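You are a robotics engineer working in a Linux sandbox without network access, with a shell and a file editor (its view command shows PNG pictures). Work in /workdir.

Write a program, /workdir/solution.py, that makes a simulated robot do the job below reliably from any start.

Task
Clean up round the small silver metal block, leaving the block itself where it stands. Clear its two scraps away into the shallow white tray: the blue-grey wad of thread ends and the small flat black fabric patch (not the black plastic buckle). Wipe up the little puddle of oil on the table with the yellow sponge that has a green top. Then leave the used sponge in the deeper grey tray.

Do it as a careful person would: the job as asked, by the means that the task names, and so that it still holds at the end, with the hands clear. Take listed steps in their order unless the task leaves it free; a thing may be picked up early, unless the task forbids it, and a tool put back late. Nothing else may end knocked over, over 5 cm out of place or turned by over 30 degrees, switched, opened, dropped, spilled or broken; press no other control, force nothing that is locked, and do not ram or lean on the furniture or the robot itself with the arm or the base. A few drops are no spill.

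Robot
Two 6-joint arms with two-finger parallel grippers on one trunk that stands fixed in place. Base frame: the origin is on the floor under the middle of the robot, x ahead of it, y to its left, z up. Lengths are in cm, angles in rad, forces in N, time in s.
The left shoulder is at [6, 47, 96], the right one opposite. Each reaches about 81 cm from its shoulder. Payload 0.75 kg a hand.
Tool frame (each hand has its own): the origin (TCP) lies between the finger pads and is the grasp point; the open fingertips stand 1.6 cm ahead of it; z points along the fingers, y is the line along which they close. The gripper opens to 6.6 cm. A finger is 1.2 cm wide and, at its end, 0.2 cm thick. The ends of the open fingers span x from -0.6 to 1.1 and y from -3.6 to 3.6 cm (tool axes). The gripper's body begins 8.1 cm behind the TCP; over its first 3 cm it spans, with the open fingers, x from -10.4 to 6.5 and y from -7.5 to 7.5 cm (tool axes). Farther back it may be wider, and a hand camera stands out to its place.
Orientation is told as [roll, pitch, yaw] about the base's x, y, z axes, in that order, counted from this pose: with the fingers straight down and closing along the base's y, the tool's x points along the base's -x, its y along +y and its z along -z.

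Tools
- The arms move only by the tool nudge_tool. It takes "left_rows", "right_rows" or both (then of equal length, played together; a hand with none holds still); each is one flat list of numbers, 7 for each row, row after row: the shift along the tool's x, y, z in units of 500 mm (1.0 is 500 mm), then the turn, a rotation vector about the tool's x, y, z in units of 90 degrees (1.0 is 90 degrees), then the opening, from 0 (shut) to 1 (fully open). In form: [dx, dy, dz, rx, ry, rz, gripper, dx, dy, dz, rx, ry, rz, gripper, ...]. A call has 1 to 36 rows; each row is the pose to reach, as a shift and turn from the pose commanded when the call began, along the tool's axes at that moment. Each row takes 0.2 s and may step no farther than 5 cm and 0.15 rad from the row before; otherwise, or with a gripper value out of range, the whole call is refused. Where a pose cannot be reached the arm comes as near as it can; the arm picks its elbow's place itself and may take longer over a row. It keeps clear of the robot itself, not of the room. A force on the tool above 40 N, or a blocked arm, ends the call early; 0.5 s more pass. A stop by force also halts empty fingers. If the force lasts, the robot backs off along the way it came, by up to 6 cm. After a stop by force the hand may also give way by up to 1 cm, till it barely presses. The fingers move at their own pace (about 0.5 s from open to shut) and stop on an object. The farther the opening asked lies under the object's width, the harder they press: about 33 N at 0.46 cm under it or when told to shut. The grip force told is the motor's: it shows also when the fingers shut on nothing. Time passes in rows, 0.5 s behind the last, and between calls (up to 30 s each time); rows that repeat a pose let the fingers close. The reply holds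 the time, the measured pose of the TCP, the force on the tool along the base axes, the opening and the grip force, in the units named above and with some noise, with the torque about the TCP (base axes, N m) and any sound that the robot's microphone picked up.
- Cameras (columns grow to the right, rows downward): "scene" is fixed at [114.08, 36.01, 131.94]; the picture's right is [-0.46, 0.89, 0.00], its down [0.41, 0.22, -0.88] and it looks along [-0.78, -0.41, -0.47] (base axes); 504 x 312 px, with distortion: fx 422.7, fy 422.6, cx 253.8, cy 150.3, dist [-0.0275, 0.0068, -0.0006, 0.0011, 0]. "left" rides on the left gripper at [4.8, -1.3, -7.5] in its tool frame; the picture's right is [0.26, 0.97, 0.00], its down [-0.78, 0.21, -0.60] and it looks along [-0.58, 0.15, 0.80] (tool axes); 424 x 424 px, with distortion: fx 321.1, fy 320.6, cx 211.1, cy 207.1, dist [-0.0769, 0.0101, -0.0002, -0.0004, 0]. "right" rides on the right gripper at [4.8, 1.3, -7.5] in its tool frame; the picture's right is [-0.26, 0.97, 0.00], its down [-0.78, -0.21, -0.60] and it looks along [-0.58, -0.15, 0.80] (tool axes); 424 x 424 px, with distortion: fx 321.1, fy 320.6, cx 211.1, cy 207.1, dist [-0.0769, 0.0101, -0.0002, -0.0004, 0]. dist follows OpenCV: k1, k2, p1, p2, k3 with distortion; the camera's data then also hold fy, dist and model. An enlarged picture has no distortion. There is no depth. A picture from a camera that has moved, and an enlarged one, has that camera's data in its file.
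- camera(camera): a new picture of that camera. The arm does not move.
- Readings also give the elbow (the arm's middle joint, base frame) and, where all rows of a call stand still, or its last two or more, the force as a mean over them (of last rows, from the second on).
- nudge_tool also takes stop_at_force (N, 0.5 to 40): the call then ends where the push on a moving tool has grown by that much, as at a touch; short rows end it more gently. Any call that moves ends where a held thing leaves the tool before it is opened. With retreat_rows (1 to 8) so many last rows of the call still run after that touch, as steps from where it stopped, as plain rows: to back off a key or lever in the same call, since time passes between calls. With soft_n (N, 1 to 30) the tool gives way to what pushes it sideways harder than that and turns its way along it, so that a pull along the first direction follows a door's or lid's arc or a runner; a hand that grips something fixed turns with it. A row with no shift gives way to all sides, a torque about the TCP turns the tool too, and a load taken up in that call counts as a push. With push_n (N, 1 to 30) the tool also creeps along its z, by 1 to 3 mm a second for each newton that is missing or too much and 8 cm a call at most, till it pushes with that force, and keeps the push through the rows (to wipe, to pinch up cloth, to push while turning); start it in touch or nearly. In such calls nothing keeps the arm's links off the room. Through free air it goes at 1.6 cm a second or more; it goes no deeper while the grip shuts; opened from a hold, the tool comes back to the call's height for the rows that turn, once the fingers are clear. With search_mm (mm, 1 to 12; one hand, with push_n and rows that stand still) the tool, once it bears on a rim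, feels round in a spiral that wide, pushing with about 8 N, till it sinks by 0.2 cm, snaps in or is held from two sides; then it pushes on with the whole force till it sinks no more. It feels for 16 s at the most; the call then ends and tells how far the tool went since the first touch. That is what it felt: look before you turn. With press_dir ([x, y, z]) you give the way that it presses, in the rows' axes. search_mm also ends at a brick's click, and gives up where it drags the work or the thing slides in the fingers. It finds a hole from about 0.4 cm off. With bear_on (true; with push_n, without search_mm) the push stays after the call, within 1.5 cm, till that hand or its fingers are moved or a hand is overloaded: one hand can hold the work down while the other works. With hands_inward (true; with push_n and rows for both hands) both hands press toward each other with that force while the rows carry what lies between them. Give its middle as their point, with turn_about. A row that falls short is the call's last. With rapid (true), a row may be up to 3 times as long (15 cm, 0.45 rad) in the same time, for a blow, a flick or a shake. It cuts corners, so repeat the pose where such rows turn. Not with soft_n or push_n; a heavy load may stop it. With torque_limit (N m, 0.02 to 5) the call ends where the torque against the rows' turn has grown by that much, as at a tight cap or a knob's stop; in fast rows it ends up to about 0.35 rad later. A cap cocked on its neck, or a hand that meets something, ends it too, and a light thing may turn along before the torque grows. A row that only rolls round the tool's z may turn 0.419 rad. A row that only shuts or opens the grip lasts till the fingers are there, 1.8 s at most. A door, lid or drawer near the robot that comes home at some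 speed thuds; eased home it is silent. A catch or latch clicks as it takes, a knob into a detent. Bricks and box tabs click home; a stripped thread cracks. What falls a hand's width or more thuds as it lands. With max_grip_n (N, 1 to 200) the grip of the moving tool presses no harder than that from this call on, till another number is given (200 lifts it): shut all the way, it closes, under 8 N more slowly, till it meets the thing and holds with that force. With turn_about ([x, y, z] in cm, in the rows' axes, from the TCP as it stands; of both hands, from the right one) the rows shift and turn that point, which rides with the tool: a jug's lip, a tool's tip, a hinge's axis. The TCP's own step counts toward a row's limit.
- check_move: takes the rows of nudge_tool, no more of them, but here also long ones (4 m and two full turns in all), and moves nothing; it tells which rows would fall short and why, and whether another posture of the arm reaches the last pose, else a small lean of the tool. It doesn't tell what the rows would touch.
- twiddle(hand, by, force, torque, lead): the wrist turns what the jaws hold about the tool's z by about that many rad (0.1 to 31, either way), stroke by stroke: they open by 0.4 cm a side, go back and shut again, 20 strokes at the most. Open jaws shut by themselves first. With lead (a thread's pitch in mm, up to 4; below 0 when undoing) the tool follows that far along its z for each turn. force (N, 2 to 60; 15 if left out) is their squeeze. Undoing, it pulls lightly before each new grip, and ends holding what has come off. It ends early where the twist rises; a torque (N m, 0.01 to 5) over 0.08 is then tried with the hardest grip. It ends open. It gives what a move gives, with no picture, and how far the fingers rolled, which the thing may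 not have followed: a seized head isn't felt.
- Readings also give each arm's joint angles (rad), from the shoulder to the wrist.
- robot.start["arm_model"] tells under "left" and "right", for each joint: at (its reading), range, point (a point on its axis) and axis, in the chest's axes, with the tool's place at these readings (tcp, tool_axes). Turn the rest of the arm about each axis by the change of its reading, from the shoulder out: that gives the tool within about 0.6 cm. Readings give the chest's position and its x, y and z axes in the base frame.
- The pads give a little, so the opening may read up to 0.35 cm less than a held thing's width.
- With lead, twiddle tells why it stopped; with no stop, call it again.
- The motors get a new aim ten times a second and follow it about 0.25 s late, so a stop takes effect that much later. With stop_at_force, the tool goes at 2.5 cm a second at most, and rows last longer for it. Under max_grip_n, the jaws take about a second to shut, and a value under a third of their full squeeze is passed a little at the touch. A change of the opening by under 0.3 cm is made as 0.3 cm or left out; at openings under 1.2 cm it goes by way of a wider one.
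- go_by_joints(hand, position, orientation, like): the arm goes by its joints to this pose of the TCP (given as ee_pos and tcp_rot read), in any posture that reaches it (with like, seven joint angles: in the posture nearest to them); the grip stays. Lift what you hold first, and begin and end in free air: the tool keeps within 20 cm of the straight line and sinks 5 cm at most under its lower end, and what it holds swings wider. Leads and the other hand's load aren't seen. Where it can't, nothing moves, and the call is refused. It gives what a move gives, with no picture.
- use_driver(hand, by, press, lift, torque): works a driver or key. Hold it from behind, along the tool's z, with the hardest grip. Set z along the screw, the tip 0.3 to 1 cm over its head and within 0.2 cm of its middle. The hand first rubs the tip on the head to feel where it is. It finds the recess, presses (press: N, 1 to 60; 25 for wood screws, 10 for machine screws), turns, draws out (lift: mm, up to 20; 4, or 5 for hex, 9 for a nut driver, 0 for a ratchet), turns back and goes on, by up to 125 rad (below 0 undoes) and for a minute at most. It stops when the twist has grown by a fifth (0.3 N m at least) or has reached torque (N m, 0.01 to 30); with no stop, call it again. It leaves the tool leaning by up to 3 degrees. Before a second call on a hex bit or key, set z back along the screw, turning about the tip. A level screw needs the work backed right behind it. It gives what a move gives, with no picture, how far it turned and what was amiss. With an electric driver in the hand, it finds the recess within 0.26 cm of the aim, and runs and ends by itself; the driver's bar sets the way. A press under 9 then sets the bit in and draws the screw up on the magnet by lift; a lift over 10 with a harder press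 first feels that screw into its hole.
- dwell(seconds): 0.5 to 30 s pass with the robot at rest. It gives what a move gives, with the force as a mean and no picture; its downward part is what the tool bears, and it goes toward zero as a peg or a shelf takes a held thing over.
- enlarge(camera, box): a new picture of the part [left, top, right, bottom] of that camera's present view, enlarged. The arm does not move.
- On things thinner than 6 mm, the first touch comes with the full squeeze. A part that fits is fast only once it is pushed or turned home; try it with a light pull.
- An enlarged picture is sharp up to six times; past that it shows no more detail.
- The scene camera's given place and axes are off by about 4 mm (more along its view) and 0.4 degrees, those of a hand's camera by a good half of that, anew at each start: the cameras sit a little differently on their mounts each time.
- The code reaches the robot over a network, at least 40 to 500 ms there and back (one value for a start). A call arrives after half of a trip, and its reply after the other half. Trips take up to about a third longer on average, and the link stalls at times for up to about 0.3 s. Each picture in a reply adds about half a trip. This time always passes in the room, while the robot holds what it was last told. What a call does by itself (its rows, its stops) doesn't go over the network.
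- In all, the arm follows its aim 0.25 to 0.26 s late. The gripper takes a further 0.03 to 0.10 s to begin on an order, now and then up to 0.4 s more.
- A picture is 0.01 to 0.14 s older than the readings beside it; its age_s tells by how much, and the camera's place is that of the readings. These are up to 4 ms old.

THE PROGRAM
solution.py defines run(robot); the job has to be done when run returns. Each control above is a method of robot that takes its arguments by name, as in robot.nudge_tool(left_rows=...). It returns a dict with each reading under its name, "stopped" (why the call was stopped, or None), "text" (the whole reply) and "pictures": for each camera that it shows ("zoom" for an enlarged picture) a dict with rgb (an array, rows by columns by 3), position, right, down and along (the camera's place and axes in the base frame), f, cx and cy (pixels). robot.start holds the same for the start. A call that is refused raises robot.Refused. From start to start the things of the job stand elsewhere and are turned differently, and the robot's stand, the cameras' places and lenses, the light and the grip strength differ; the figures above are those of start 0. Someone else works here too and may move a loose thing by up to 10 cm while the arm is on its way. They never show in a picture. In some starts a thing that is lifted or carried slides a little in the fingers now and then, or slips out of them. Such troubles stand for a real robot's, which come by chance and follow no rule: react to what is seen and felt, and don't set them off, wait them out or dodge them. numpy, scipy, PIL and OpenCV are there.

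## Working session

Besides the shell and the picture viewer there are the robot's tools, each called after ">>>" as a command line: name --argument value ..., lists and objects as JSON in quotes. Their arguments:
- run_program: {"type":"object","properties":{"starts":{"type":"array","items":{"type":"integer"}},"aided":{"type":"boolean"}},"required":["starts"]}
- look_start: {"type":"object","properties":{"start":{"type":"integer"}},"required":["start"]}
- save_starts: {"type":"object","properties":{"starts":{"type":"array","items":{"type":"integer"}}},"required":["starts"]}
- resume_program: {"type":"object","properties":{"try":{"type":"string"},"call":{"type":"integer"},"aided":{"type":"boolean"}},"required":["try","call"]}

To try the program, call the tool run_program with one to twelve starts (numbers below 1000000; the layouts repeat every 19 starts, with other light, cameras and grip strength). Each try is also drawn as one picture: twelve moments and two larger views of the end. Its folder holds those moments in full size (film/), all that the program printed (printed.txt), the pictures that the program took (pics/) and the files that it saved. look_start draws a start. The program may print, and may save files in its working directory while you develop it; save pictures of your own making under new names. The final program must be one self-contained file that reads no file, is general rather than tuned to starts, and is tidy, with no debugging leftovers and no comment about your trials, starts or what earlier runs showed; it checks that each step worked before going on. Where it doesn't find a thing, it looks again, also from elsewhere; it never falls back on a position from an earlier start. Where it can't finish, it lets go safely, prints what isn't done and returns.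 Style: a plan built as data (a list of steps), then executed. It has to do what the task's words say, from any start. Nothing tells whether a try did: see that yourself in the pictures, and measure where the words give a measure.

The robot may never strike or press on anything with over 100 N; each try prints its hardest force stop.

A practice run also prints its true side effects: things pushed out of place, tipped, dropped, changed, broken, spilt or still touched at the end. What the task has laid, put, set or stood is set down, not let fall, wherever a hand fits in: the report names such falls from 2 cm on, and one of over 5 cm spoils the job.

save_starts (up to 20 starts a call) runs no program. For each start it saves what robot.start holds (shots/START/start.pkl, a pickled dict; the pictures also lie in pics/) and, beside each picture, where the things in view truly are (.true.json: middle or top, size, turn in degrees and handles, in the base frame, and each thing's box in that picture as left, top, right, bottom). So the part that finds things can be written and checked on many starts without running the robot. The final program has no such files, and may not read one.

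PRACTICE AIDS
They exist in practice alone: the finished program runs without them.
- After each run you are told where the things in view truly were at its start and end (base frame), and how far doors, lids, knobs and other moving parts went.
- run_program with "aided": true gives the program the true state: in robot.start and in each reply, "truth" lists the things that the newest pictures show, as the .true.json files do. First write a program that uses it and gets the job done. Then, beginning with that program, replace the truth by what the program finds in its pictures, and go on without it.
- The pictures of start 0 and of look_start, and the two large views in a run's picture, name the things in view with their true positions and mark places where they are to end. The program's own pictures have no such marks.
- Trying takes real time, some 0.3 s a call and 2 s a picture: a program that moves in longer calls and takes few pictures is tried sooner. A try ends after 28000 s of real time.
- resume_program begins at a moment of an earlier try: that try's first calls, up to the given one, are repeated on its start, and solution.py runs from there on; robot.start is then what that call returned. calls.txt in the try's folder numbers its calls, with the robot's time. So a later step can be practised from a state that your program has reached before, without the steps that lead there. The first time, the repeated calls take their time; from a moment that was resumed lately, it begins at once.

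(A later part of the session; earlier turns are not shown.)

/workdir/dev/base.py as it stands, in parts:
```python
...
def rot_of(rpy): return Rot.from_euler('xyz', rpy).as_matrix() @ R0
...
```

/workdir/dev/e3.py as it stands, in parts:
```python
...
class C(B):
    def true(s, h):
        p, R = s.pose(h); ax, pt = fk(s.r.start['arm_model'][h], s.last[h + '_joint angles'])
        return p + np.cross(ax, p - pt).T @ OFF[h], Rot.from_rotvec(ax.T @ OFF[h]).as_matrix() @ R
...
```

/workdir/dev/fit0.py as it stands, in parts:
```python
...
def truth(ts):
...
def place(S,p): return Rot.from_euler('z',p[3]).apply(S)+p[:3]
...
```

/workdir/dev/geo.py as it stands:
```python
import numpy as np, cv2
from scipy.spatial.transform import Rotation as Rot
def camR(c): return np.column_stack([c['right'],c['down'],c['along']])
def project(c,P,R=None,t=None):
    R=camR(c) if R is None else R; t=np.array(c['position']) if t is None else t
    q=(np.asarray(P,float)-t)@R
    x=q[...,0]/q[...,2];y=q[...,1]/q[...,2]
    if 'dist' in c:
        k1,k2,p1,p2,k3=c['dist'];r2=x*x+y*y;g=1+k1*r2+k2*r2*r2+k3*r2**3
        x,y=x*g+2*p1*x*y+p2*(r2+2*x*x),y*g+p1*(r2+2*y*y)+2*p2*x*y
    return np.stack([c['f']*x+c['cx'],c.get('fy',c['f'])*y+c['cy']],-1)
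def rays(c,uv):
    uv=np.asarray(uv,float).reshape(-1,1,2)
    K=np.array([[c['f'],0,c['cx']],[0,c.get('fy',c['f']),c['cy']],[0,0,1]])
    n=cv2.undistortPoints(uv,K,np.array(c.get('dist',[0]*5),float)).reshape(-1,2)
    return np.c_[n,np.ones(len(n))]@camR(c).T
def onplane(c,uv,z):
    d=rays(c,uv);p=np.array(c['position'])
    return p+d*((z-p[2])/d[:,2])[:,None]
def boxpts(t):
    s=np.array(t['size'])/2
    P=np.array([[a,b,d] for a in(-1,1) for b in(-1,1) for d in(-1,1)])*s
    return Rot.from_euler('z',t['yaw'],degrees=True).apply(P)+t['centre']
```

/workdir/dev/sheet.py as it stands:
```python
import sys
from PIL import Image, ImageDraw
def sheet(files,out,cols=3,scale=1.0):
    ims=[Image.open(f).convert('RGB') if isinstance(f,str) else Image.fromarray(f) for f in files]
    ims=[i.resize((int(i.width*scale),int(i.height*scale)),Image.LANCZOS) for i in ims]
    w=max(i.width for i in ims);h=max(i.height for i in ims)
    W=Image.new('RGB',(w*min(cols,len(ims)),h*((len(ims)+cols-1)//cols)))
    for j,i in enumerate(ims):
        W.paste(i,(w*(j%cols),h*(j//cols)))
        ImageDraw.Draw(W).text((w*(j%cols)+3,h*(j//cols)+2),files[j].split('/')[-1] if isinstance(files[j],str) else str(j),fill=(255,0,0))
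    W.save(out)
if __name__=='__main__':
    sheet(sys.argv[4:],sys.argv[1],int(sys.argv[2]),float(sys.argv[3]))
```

```bash
mkdir -p /workdir/src && cd /workdir && cat > src/a_head.py <<'EOF'
"""Clear two scraps off a metal block, wipe up a puddle of oil and put the sponge away.

The things are found by fitting their outlines in the pictures.  One Kalman filter holds their places
together with the errors of the cameras and of the arms' readings, so that every look through a hand's
camera also tells where that hand truly is.  Lengths are in cm and angles in rad, in the base frame.
"""
from collections import namedtuple

import cv2
import numpy as np
from scipy.spatial.transform import Rotation

DEG = np.pi / 180
UP = np.array([0.0, 0.0, 1.0])
TABLE = 80.0                                # height of the table top
WORK_AREA = ((38.0, 82.0), (-52.0, 48.0))   # the part of it that is searched, in x and y
TRAY_FLOOR = 0.3
OPEN = 6.6                                  # widest opening of a gripper


class Trouble(Exception):
    """A step did not work out."""


# ---------------------------------------------------------------- geometry

def turn(rotvec):
    return Rotation.from_rotvec(rotvec).as_matrix()


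def turn_between(start, end):
    return Rotation.from_matrix(end @ start.T).as_rotvec()


def wrap(angle, period=2 * np.pi):
    return (angle + period / 2) % period - period / 2


def heading(angle):
    return np.array([np.cos(angle), np.sin(angle), 0.0])


def skew(v):
    return np.cross(np.eye(3), v)


def ring(length, width, radius, z):
    """Points round a rectangle with rounded corners."""
    points = []
    for k, (sx, sy) in enumerate([(1, 1), (-1, 1), (-1, -1), (1, -1)]):
        for angle in np.linspace(k, k + 1, 5) * np.pi / 2:
            points.append([sx * (length / 2 - radius), sy * (width / 2 - radius), z] + radius * heading(angle))
    return np.array(points)


def slab(length, width, bottom, top, radius, bevel):
    """Points on a box with rounded corners and edges."""
    rings = []
    for angle in np.linspace(0, np.pi / 2, 5):
        inset, rise = bevel * (1 - np.cos(angle)), bevel * (1 - np.sin(angle))
        rings += [ring(length - 2 * inset, width - 2 * inset, max(radius - inset, 0.01), z)
                  for z in (bottom + rise, top - rise)]
    return np.vstack(rings)


def placed(points, pose):
    """A thing's own points in the base frame; a pose is x, y, height of the underside, yaw."""
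    return points @ turn(pose[3] * UP).T + pose[:3]


def outside(points, pose, size):
    """How far points lie outside the footprint of a thing; below zero inside it."""
    local = np.abs(((np.asarray(points)[..., :3] - pose[:3]) @ turn(pose[3] * UP))[..., :2]) - np.array(size[:2]) / 2
    return np.linalg.norm(np.maximum(local, 0), axis=-1) + np.minimum(local.max(-1), 0)


EOF
cat > src/b_things.py <<'EOF'
# ---------------------------------------------------------------- how the things look

# Ranges of log brightness, log red/green and log blue/green, each counted from the table's.
COLOURS = {
    'white': ((-0.35, 0.50), (0.01, 0.08), (-0.16, -0.05)),
    'grey': ((-0.90, -0.12), (-0.02, 0.03), (-0.07, 0.00)),
    'silver': ((-0.60, 0.25), (-0.02, 0.05), (-0.10, -0.01)),
    'black': ((-4.00, -1.00), (-0.05, 0.06), (-0.12, 0.03)),
    'blue': ((-1.50, -0.30), (-0.07, 0.01), (0.07, 0.30)),
    'green': ((-1.60, -0.10), (-0.70, -0.14), (-0.70, -0.14)),
    'yellow': ((-1.30, -0.10), (0.05, 0.25), (-1.30, -0.42)),
    'oil': ((-0.55, -0.02), (-0.04, 0.05), (-0.36, -0.12)),
}
COLOUR_SLACK = (0.1, 0.02, 0.02)

# An edge is the outline of some points, inside which a mix of red, green and blue is higher than outside.
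# Its side is +1 where only the part facing the camera shows, -1 for the far part and 0 for all of it.
Edge = namedtuple('Edge', 'points mix side')
Kind = namedtuple('Kind', 'size body edges colour spots hidden_by slack')
BRIGHT, DARK = (1.5, 1.0, 0.0), (-1.5, -1.0, 0.0)


def solid(size, radius, bevel, mix, colour, hidden_by, slack):
    body = slab(size[0], size[1], 0, size[2], radius, bevel)
    spots = ring(size[0] * 0.6, size[1] * 0.6, size[1] * 0.25, size[2])
    return Kind(size, body, [Edge(body, mix, 0)], colour, spots, hidden_by, slack)


def tray(size, mix, colour):
    kind = solid(size, 1.0, 0.2, mix, colour, ('black', 'blue', 'green', 'yellow'), 0.12)
    rim = [Edge(ring(size[0] - 0.15, size[1] - 0.15, 1.0, size[2] - 0.1), BRIGHT, 1),
           Edge(ring(size[0] - 0.7, size[1] - 0.7, 0.7, size[2] - 0.1), DARK, -1)]
    return kind._replace(edges=rim + (kind.edges if mix else []))


def sponge():
    kind = solid((9.5, 6.5, 3.2), 0.8, 0.2, (0.0, 2.0, -2.6), 'green', (), 0.05)
    return kind._replace(edges=kind.edges + [Edge(slab(9.5, 6.5, 2.35, 3.2, 0.8, 0.2), (-2.6, 2.0, 0.0), 1)])


def block():
    kind = solid((12.0, 7.0, 2.2), 0.4, 0.3, BRIGHT, 'silver', ('black', 'blue', 'green'), 0.08)
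    return kind._replace(edges=[Edge(ring(11.7, 6.7, 0.3, 2.1), (3.0, 0.0, -0.8), 0)], spots=ring(11, 6, 0.3, 2.2))


KINDS = {
    'sponge': sponge(),
    'block': block(),
    'white tray': tray((19.0, 15.0, 1.8), (8.0, 0.0, -6.5), 'white'),
    'grey tray': tray((16.0, 13.0, 3.5), None, 'grey'),
    'wad': solid((7.0, 5.0, 3.0), 1.5, 1.33, (-0.8, -0.8, 0.0), 'blue', (), 0.08),
    'patch': solid((5.0, 4.0, 0.6), 0.2, 0.2, (-0.3, -0.3, -0.3), 'black', ('blue',), 0.04),
}
SQUEEZED_WAD = solid((7.0, 4.9, 3.0), 0.3, 0.25, (-0.8, -0.8, 0.0), 'blue', (), 0.15)


EOF
cat > src/c_shot.py <<'EOF'
# ---------------------------------------------------------------- pictures

# What a fit tells: the thing's shift and turn from a pose, their covariance, and how much of it matched.
Sighting = namedtuple('Sighting', 'pose offset covariance quality seen')


class Shot:
    """An undistorted picture, with its colours counted from the table's, seen from a given place."""

    def __init__(self, picture, camera, position, axes):
        self.camera, self.position, self.axes = camera, position, axes
        self.focal = np.array([picture['f'], picture.get('fy', picture['f'])])
        self.centre = np.array([picture['cx'], picture['cy']])
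        rgb = picture['rgb']
        if 'dist' in picture:
            lens = np.array([[self.focal[0], 0, self.centre[0]], [0, self.focal[1], self.centre[1]], [0, 0, 1]])
            rgb = cv2.undistort(rgb, lens, np.array(picture['dist'], float))
        self.height, self.width = rgb.shape[:2]
        self.hidden = np.zeros(rgb.shape[:2], np.uint8)
        rgb = rgb.astype(np.float32)
        smooth = cv2.GaussianBlur(rgb, (0, 0), 1.0) + 8
        table = self.table_colour(smooth)
        self.rgb = rgb / (table - 8)
        log = np.log(smooth / table)
        self.tones = np.dstack([log.mean(2), log[..., 0] - log[..., 1], log[..., 2] - log[..., 1]])
        self.maps = {}

    def table_colour(self, rgb):
        """The table is the bluest of the bright things in the work area."""
        area = self.covered(np.array([[x, y, TABLE] for x in np.linspace(*WORK_AREA[0], 30)
                                      for y in np.linspace(*WORK_AREA[1], 60)]))
        pixels = rgb[area > 0] if area.sum() > 500 else rgb.reshape(-1, 3)
        pixels = pixels[pixels[:, 1] > 0.65 * np.percentile(pixels[:, 1], 90)]
        blueness = pixels[:, 2] / pixels[:, 0]
        return np.median(pixels[blueness >= np.percentile(blueness, 60)], axis=0)

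    def depth(self, points):
        return (points - self.position) @ self.axes[:, 2]

    def project(self, points):
        local = (points - self.position) @ self.axes
        return self.centre + self.focal * local[..., :2] / np.maximum(local[..., 2:], 0.3)

    def scale(self, point):
        """Pixels per cm at a point."""
        return self.focal[0] / max(self.depth(point), 3.0)

    def covered(self, points):
        """Mask of the convex outline of points."""
        mask = np.zeros((self.height, self.width), np.uint8)
        points = points[self.depth(points) > 0.5]
        if len(points) > 2:
            corners = np.clip(self.project(points), -2e4, 2e4).round().astype(np.int32)
            cv2.fillConvexPoly(mask, cv2.convexHull(corners), 1)
        return mask

    def likeness(self, colour):
        if colour not in self.maps:
            low, high = np.array(COLOURS[colour], np.float32).T
            excess = (self.tones - np.clip(self.tones, low, high)) / np.float32(COLOUR_SLACK)
            self.maps[colour] = np.exp(-0.5 * (excess ** 2).sum(2))
        return self.maps[colour]

    def feature(self, mix, blur):
        key = (mix, round(blur, 1))
        if key not in self.maps:
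            self.maps[key] = cv2.GaussianBlur(self.rgb @ np.float32(mix), (0, 0), key[1])
        return self.maps[key]

    def clear(self, kind):
        """Mask of where neither the robot nor other things stand in the way of a kind of thing."""
        if kind.hidden_by not in self.maps:
            blocked = self.hidden.copy()
            for colour in kind.hidden_by:
                blocked |= cv2.morphologyEx(np.uint8(self.likeness(colour) > 0.6), cv2.MORPH_OPEN, np.ones((3, 3)))
            clear = 1 - cv2.dilate(blocked, np.ones((5, 5))).astype(np.float32)
            clear[:3] = clear[-3:] = clear[:, :3] = clear[:, -3:] = 0
            self.maps[kind.hidden_by] = clear
        return self.maps[kind.hidden_by]

    @staticmethod
    def sample(image, pixels):
        flat = np.float32(pixels).reshape(-1, pixels.shape[-2], 2)
        return cv2.remap(image, flat, None, cv2.INTER_LINEAR).reshape(pixels.shape[:-1])

    def outline(self, points, side, count):
        """Evenly spread points on the outline of a convex body, with their outward normals in the picture."""
        pixels = self.project(points)
        order = cv2.convexHull(np.float32(pixels), returnPoints=False)[:, 0]
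        order = np.append(order, order[0])
        steps = np.diff(pixels[order], axis=0)
        lengths = np.linalg.norm(steps, axis=1) + 1e-9
        ends = np.cumsum(lengths)
        at = (np.arange(count) + 0.5) / count * ends[-1]
        part = np.searchsorted(ends, at)
        rest = (ends[part] - at) / lengths[part]
        first, second = points[order[part]], points[order[part + 1]]
        share = rest * self.depth(second) / (rest * self.depth(second) + (1 - rest) * self.depth(first))
        spots = second + share[:, None] * (first - second)
        normals = steps[part, ::-1] * [1, -1] / lengths[part, None]
        keep = self.depth(spots) > 2.0
        if side:
            outward = np.cross(second - first, UP)
            outward *= np.sign(np.sum(outward * (spots - points.mean(0)), 1))[:, None]
            view = (self.position - spots) / np.linalg.norm(self.position - spots, axis=1)[:, None]
            keep &= side * np.sum(outward * view, 1) > 0.08 * np.linalg.norm(outward, axis=1)
        return spots[keep], normals[keep]

    def search(self, kind, centre, radius, step, yaws):
        """The best score (about 0 to 1) and pose of a thing on a grid of places round a centre."""
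        line = np.arange(-int(radius / step), int(radius / step) + 1) * step
        shifts = np.stack(np.meshgrid(line, line, [0.0]), -1).reshape(-1, 1, 3)
        gap = float(np.clip(0.4 * step * self.scale(centre), 1.2, 8.0))
        clear, best = self.clear(kind), (-1.0, None)
        for yaw in yaws:
            pose = np.append(centre, yaw)
            matched, seen, total = 0.0, 0.0, 0
            for edge in kind.edges:
                spots, normals = self.outline(placed(edge.points, pose), edge.side, 48)
                if len(spots):
                    pixels = self.project(spots + shifts)
                    image, weight = self.feature(edge.mix, 0.6 * gap), self.sample(clear, pixels)
                    rise = self.sample(image, pixels - gap * normals) - self.sample(image, pixels + gap * normals)
                    matched += (weight * np.tanh(rise / 0.25)).sum(1)
                    seen += weight.sum(1)
                    total += len(spots)
            pixels = self.project(placed(kind.spots, pose) + shifts)
            weight = self.sample(clear, pixels)
            colour = (weight * self.sample(self.likeness(kind.colour), pixels)).sum(1) / (weight.sum(1) + 1)
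            score = matched / (0.7 * seen + 0.3 * total + 1e-6) * (0.25 + 0.75 * colour)
            if score.max() > best[0]:
                best = (score.max(), pose + np.append(shifts[score.argmax()], 0))
        return best

    def edge_points(self, kind, position, axes, reach):
        """Points of a thing's edges, their normals and where the picture shows each; also the share in view."""
        found, total, seen = [], 0, 0
        along = np.arange(-reach - 1.5, reach + 1.6, 0.5)
        for edge in kind.edges:
            spots, normals = self.outline(edge.points @ axes.T + position, edge.side, 120)
            total += len(spots)
            if len(spots):
                keep = self.sample(self.clear(kind), self.project(spots)) > 0.9
                spots, normals = spots[keep], normals[keep]
            if not len(spots):
                continue
            seen += len(spots)
            pixels = self.project(spots)
            profile = self.sample(self.feature(edge.mix, 0.8), pixels[:, None] + along[:, None] * normals[:, None])
            rise = profile[:, :-4] - profile[:, 4:]
            peak = np.argmax(rise * np.exp(-0.5 * (along[2:-2] / reach) ** 2), 1).clip(1, rise.shape[1] - 2)
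            before, top, after = (rise[np.arange(len(spots)), peak + k] for k in (-1, 0, 1))
            fine = np.clip(0.5 * (before - after) / np.minimum(before - 2 * top + after, -1e-6), -1, 1)
            shown = pixels + (along[2:-2][peak] + 0.5 * fine)[:, None] * normals
            found.append(np.hstack([spots, normals, shown])[top > 0.08])
        found = np.vstack(found + [np.zeros((0, 7))])
        return found[:, :3], found[:, 3:5], found[:, 5:], seen, total

    def fit(self, kind, pose):
        """Fit a thing's edges in all six degrees of freedom, starting from a pose."""
        scale = self.scale(pose[:3])
        noise = np.hypot(0.4, kind.slack * scale)
        prior = np.diag(1 / np.array([3, 3, 1.0, 3 * DEG, 3 * DEG, 20 * DEG]) ** 2)
        offset = np.zeros(6)
        for span in (0.7, 0.6, 0.45, 0.3, 0.3, 0.2, 0.15, 0.15):
            reach = max(2.0, span * scale)
            position, axes = pose[:3] + offset[:3], turn(offset[3:]) @ turn(pose[3] * UP)
            spots, normals, shown, seen, total = self.edge_points(kind, position, axes, reach)
            if len(spots) < 12:
                return None
            pixels = self.project(spots)
            miss = np.sum((shown - pixels) * normals, 1)
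            slope = np.stack([np.sum((self.project(spots + 0.01 * d) - pixels) * normals, 1) / 0.01
                              for d in np.eye(3)], 1)
            slope = np.hstack([slope, np.cross(spots - position, slope)])
            change = np.zeros(6)
            for _ in range(4):
                rest = miss - slope @ change
                weight = 1 / (1 + (rest / max(noise, 0.3 * reach)) ** 2) * 16 / total / noise ** 2
                information = slope.T @ (weight[:, None] * slope)
                change = np.linalg.solve(information + prior, slope.T @ (weight * miss) - prior @ offset)
            offset = offset + change
        covariance = np.linalg.inv(information + 0.02 * prior)
        offset = covariance @ (information + prior) @ offset
        return Sighting(pose, offset, covariance, np.sum(np.abs(rest) < 2 * noise) / seen, seen / total)


EOF
cat > dev/t10.py <<'EOF'
import sys,json,pickle,time
exec(''.join(open(f'/workdir/src/{n}.py').read() for n in('a_head','b_things','c_shot')))
from fit0 import truth,camR
from sheet import sheet
np.set_printoptions(precision=2,suppress=True,linewidth=200)
NM={'white tray':'white','grey tray':'grey'}
for i in range(int(sys.argv[1]),int(sys.argv[2])):
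    d=pickle.load(open(f'shots/{i}/start.pkl','rb'));c=d['pictures']['scene']
    T=truth(sum([json.load(open(f'shots/{j}/pics/000_{k}.true.json'))['things'] for j in (i,) for k in('scene','left','right')],[]))
    T.setdefault('block',T['wad']-[2.8,0,2.2,0]);T.setdefault('patch',T['wad']-[6.3,0,0,0]);T['grey'][3]+=np.pi/2
    s=Shot(c,'scene',c['position'],camR(c));t0=time.time();out=''
    for n,k in KINDS.items():
        z=82.2 if n in('wad','patch') else 80
        C=[s.search(k,np.array([x,y,z]),7.5,.75 if k.size[0]<13 else 1.,np.arange(0,180,15 if k.size[0]<10 else 7.5)*DEG) for x in(45.5,60,74.5) for y in np.arange(-45,45,14.3)]
        C.sort(key=lambda c:-c[0]);b=C[0];sec=next(c for c in C if np.linalg.norm(c[1][:2]-b[1][:2])>5)
        g=T.get(NM.get(n,n));e=np.linalg.norm(b[1][:2]-g[:2]) if g is not None else np.nan;ey=wrap(b[1][3]-g[3],np.pi)/DEG if g is not None else np.nan
        out+=f'{n[:5]} {b[0]:.2f}/{sec[0]:.2f} {e:.1f} {ey:3.0f}{"!!" if e>2.5 or abs(ey)>16 else "  "}| '
    print(i,out,round(time.time()-t0,1))
EOF
python3 dev/t10.py 0 19
```

```text
0 spong 0.78/0.09 0.7  -1  | block 0.62/0.61 16.3   8!!| white 0.69/0.32 0.4  -1  | grey  0.69/0.37 1.5  -1  | wad 0.59/0.13 0.5   0  | patch 0.77/0.44 0.8   0  |  4.1
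1 spong 0.71/0.14 1.3   7  | block 0.71/0.63 39.5 -90!!| white 0.68/0.15 nan nan  | grey  0.66/0.39 2.5  -4!!| wad 0.76/0.47 0.7   0  | patch 0.74/0.52 0.6  15  |  3.8
2 spong 0.82/0.09 0.7   6  | block 0.63/0.56 33.1  75!!| white 0.63/0.31 0.6  -0  | grey  0.62/0.36 1.0  -4  | wad 0.73/0.14 0.9   0  | patch 0.78/0.41 0.9   0  |  4.0
3 spong 0.89/0.15 0.3   4  | block 0.63/0.56 34.8 -60!!| white 0.63/0.21 nan nan  | grey  0.74/0.56 1.1   8  | wad 0.55/0.49 1.0  15  | patch 0.82/0.40 0.8   0  |  4.1
4 spong 0.91/0.19 0.2   1  | block 0.56/0.55 0.3   0  | white 0.57/0.28 nan nan  | grey  0.59/0.37 2.3   1  | wad 0.58/0.19 0.3  15  | patch 0.79/0.36 0.6   0  |  3.9
5 spong 0.71/0.08 1.2  10  | block 0.70/0.54 34.1  22!!| white 0.56/0.23 1.0  -3  | grey  0.76/0.44 2.2   1  | wad 0.42/0.21 2.2 -90!!| patch 0.60/0.50 1.5  15  |  3.8
6 spong 0.87/0.14 0.6  -1  | block 0.74/0.58 33.1  15!!| white 0.43/0.31 nan nan  | grey  0.71/0.37 1.1   1  | wad 0.72/0.24 0.3   0  | patch 0.80/0.46 0.6   0  |  3.8
7 spong 0.79/0.15 0.6   3  | block 0.55/0.53 33.7  75!!| white 0.45/0.27 0.8  -2  | grey  0.73/0.30 0.8   4  | wad 0.55/0.13 0.5   0  | patch 0.71/0.39 0.1   0  |  3.7
8 spong 0.85/0.12 1.0  -2  | block 0.72/0.53 27.2   0!!| white 0.65/0.18 1.1  -1  | grey  0.74/0.45 0.6  -3  | wad 0.63/0.57 0.8   0  | patch 0.78/0.43 1.0   0  |  3.5
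9 spong 0.60/0.13 0.9  -4  | block 0.73/0.64 40.7  75!!| white 0.57/0.25 0.7  -2  | grey  0.79/0.66 1.1   8  | wad 0.61/0.20 1.5   0  | patch 0.60/0.53 1.2   0  |  4.2
10 spong 0.87/0.12 1.7   8  | block 0.66/0.66 19.6  60!!| white 0.59/0.24 nan nan  | grey  0.69/0.51 0.2   0  | wad 0.65/0.57 1.2   0  | patch 0.75/0.41 1.0   0  |  4.1
11 spong 0.91/0.07 2.5   1  | block 0.69/0.59 30.2  45!!| white 0.49/0.25 4.7   1!!| grey  0.77/0.38 1.9  -1  | wad 0.77/0.36 3.1   0!!| patch 0.77/0.50 3.9   0!!|  4.3
12 spong 0.86/0.10 1.6  -5  | block 0.71/0.66 25.8  75!!| white 0.67/0.20 0.2   0  | grey  0.79/0.53 3.4  60!!| wad 0.85/0.51 2.4   0  | patch 0.81/0.48 1.6  15  |  4.2
13 spong 0.84/0.09 1.1   5  | block 0.75/0.65 38.2  15!!| white 0.57/0.20 0.2   0  | grey  0.89/0.44 2.1   1  | wad 0.66/0.65 0.8   0  | patch 0.79/0.37 0.6   0  |  3.6
14 spong 0.88/0.07 0.7  -6  | block 0.67/0.64 40.3  82!!| white 0.52/0.24 1.0   1  | grey  0.74/0.49 0.6  -3  | wad 0.65/0.58 40.6 -90!!| patch 0.72/0.57 0.8   0  |  3.3
15 spong 0.90/0.12 0.8  -1  | block 0.58/0.49 0.3   0  | white 0.52/0.31 1.4  -4  | grey  0.65/0.53 0.7  -3  | wad 0.81/0.32 0.5   0  | patch 0.81/0.51 0.1   0  |  3.7
16 spong 0.86/0.10 0.8  -2  | block 0.75/0.60 34.4 -45!!| white 0.62/0.30 0.9  -2  | grey  0.82/0.42 1.6   1  | wad 0.78/0.62 0.8   0  | patch 0.84/0.42 0.6   0  |  3.8
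17 spong 0.80/0.12 1.4  -2  | block 0.74/0.71 13.6  52!!| white 0.70/0.31 nan nan  | grey  0.68/0.35 4.6  -3!!| wad 0.64/0.15 2.0 -15  | patch 0.74/0.51 1.5   0  |  3.8
18 spong 0.87/0.07 1.5  -1  | block 0.69/0.57 16.3  60!!| white 0.61/0.27 1.8  -3  | grey  0.73/0.48 0.7  -1  | wad 0.50/0.18 0.9 -90!!| patch 0.80/0.57 0.8   0  |  3.9
```

```bash
cd /workdir; cat > dev/t11.py <<'EOF'
import sys,json,pickle,time
exec(''.join(open(f'/workdir/src/{n}.py').read() for n in('a_head','b_things','c_shot')))
from fit0 import camR
from base import rot_of
from sheet import sheet
np.set_printoptions(precision=2,suppress=True,linewidth=200)
ims=[]
for h in('right','left'):
    acc=[]
    for i in range(39):
        d=pickle.load(open(f'shots/{i}/start.pkl','rb'));c=d['pictures'][h]
        K=np.array([[c['f'],0,c['cx']],[0,c['fy'],c['cy']],[0,0,1]]);g=cv2.undistort(c['rgb'],K,c['dist']).max(2)
        acc.append(g<75)
        R=rot_of(d[h+'_tcp_rot']);p=np.array(d[h+'_ee_pos'])
        if i<2:print(h,(c['position']-p)@R,(R.T@camR(c)).T.round(3).tolist(),c['cx'],c['cy'])
    m=np.median(acc,0);im=cv2.cvtColor(np.uint8(255-255*np.mean(acc,0)),cv2.COLOR_GRAY2RGB);im=cv2.resize(im,None,fx=2,fy=2,interpolation=cv2.INTER_CUBIC)
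    s=Shot(c,h,(c['position']-p)@R,R.T@camR(c))
    for y in(-3.6,-3.3,3.3,3.6):
        for x in(-.6,1.1):
            u=s.project(np.array([x,y,1.6]));cv2.circle(im,tuple((u*2+.5).round().astype(int).tolist()),2,(255,0,0),-1)
    ims.append(im)
    cs,_=cv2.findContours(np.uint8(cv2.GaussianBlur(np.mean(acc,0),(0,0),.7)>.6),cv2.RETR_EXTERNAL,cv2.CHAIN_APPROX_NONE)
    for k in cs:
        if cv2.contourArea(k)>5000: print(cv2.approxPolyDP(k,2,True)[:,0].tolist())
sheet(ims,'pics/a.png',2,1)
EOF
python3 dev/t11.py
```

```text
right [ 4.66  1.28 -7.43] [[-0.255, 0.967, -0.001], [-0.776, -0.206, -0.596], [-0.576, -0.151, 0.803]] 211.1 207.1
right [ 4.82  1.2  -7.44] [[-0.256, 0.967, 0.001], [-0.776, -0.205, -0.596], [-0.576, -0.153, 0.803]] 211.1 207.1
[[102, 164], [75, 175], [0, 217], [0, 297], [35, 263], [47, 254], [53, 254], [0, 353], [0, 423], [89, 423], [81, 417], [82, 404], [76, 398], [80, 347], [113, 192], [112, 181]]
[[322, 109], [318, 116], [321, 142], [423, 330], [423, 114]]
[[359, 3], [351, 0], [283, 3], [269, 7], [271, 9], [266, 12], [257, 11], [252, 15], [248, 13], [244, 17], [233, 19], [226, 24], [230, 28], [224, 32], [220, 30], [223, 26], [221, 24], [201, 31], [195, 36], [181, 39], [159, 37], [145, 40], [121, 54], [123, 58], [117, 60], [107, 75], [100, 76], [89, 88], [80, 92], [82, 96], [88, 93], [92, 95], [87, 100], [81, 98], [77, 110], [89, 104], [91, 98], [99, 95], [98, 92], [102, 89], [102, 97], [107, 98], [109, 94], [114, 94], [107, 107], [121, 106], [139, 97], [146, 99], [151, 87], [156, 89], [162, 85], [165, 79], [184, 68], [202, 49], [226, 43], [222, 41], [229, 35], [235, 35], [235, 41], [242, 42], [266, 34], [270, 30], [289, 29], [302, 34], [326, 34], [338, 27], [336, 23], [340, 16], [333, 15], [333, 11]]
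left [ 4.8  -1.25 -7.48] [[0.257, 0.966, -0.002], [-0.775, 0.205, -0.598], [-0.577, 0.155, 0.802]] 211.1 207.1
left [ 4.78 -1.27 -7.46] [[0.258, 0.966, 0.001], [-0.775, 0.207, -0.597], [-0.577, 0.154, 0.802]] 211.1 207.1
[[320, 164], [309, 178], [307, 193], [354, 423], [423, 423], [423, 358], [381, 282], [368, 252], [369, 249], [377, 254], [423, 298], [423, 219]]
[[102, 110], [54, 111], [0, 118], [0, 331], [103, 140], [106, 115]]
```

View /workdir/pics/a.png

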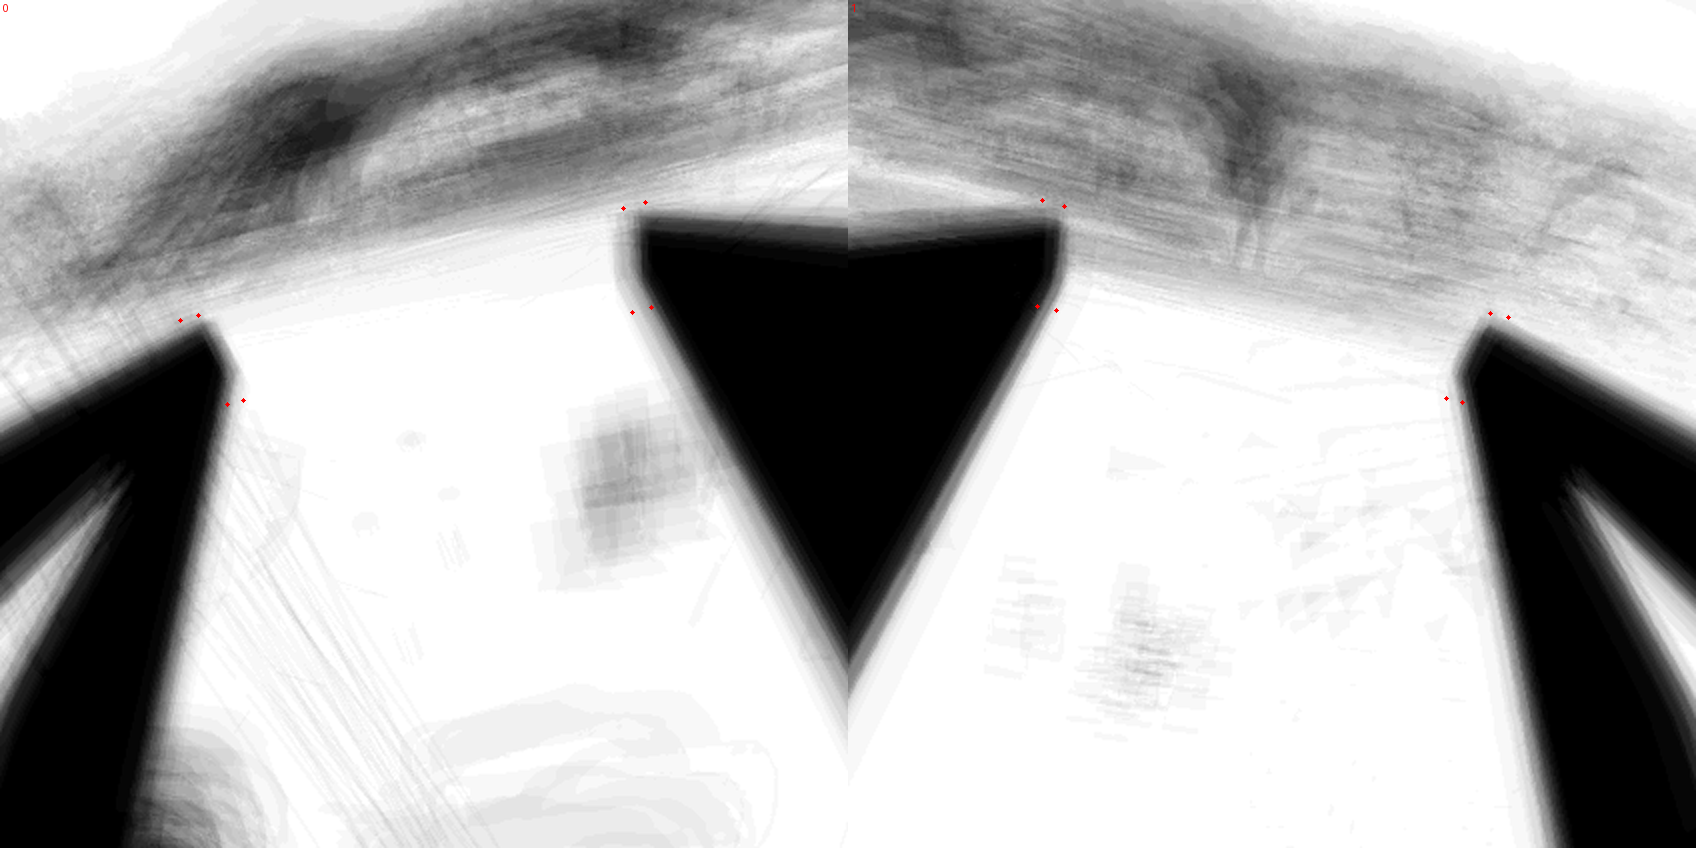

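```bash
cd /workdir && ls -la . src dev runs
```

```text
.:
total 44
drwxr-xr-x  8 agent agent 4096 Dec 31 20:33 .
drwxr-xr-x 22 root  root  4096 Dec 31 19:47 ..
drwxr-xr-x  2 agent agent 4096 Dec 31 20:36 dev
drwxr-xr-x  2 agent agent 4096 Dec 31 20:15 pics
drwxr-xr-x  6 agent agent 4096 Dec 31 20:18 runs
drwxr-xr-x 41 agent agent 4096 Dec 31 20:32 shots
-rw-r--r--  1 agent agent 4893 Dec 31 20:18 solution.py
drwxr-xr-x  2 agent agent 4096 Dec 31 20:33 src
drwxr-xr-x  3 agent agent 4096 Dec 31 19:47 start0

dev:
total 20968
drwxr-xr-x 2 agent agent     4096 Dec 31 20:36 .
drwxr-xr-x 8 agent agent     4096 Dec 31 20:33 ..
-rw-r--r-- 1 agent agent 21359185 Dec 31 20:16 D.pkl
-rw-r--r-- 1 agent agent     1610 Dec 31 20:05 base.py
-rw-r--r-- 1 agent agent     1173 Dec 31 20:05 e1.py
-rw-r--r-- 1 agent agent     1538 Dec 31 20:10 e2.py
-rw-r--r-- 1 agent agent     3283 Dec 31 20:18 e3.py
-rw-r--r-- 1 agent agent    12044 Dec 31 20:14 err_003_start0.pkl
-rw-r--r-- 1 agent agent    12042 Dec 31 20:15 err_003_start7.pkl
-rw-r--r-- 1 agent agent     5625 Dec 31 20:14 fit0.py
-rw-r--r-- 1 agent agent     1125 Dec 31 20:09 geo.py
-rw-r--r-- 1 agent agent      733 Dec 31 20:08 sheet.py
-rw-r--r-- 1 agent agent      968 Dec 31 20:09 t1.py
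-rw-r--r-- 1 agent agent     1376 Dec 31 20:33 t10.py
-rw-r--r-- 1 agent agent     1340 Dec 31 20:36 t11.py
-rw-r--r-- 1 agent agent      513 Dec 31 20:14 t2.py
-rw-r--r-- 1 agent agent     2321 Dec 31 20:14 t3.py
-rw-r--r-- 1 agent agent      631 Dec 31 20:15 t4.py
-rw-r--r-- 1 agent agent     2807 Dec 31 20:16 t5.py
-rw-r--r-- 1 agent agent     1366 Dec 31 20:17 t6.py
-rw-r--r-- 1 agent agent     1000 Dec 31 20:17 t7.py
-rw-r--r-- 1 agent agent     1074 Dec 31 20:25 t8.py
-rw-r--r-- 1 agent agent     1589 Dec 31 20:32 t9.py

runs:
total 24
drwxr-xr-x 6 agent agent 4096 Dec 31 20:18 .
drwxr-xr-x 8 agent agent 4096 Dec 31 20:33 ..
drwxr-xr-x 4 agent agent 4096 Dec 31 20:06 002_start0
drwxr-xr-x 4 agent agent 4096 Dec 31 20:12 003_start0
drwxr-xr-x 4 agent agent 4096 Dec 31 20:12 003_start7
drwxr-xr-x 4 agent agent 4096 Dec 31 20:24 004_start7

src:
total 28
drwxr-xr-x 2 agent agent  4096 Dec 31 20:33 .
drwxr-xr-x 8 agent agent  4096 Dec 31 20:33 ..
-rw-r--r-- 1 agent agent  2649 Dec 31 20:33 a_head.py
-rw-r--r-- 1 agent agent  2617 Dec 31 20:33 b_things.py
-rw-r--r-- 1 agent agent 10077 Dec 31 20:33 c_shot.py
```

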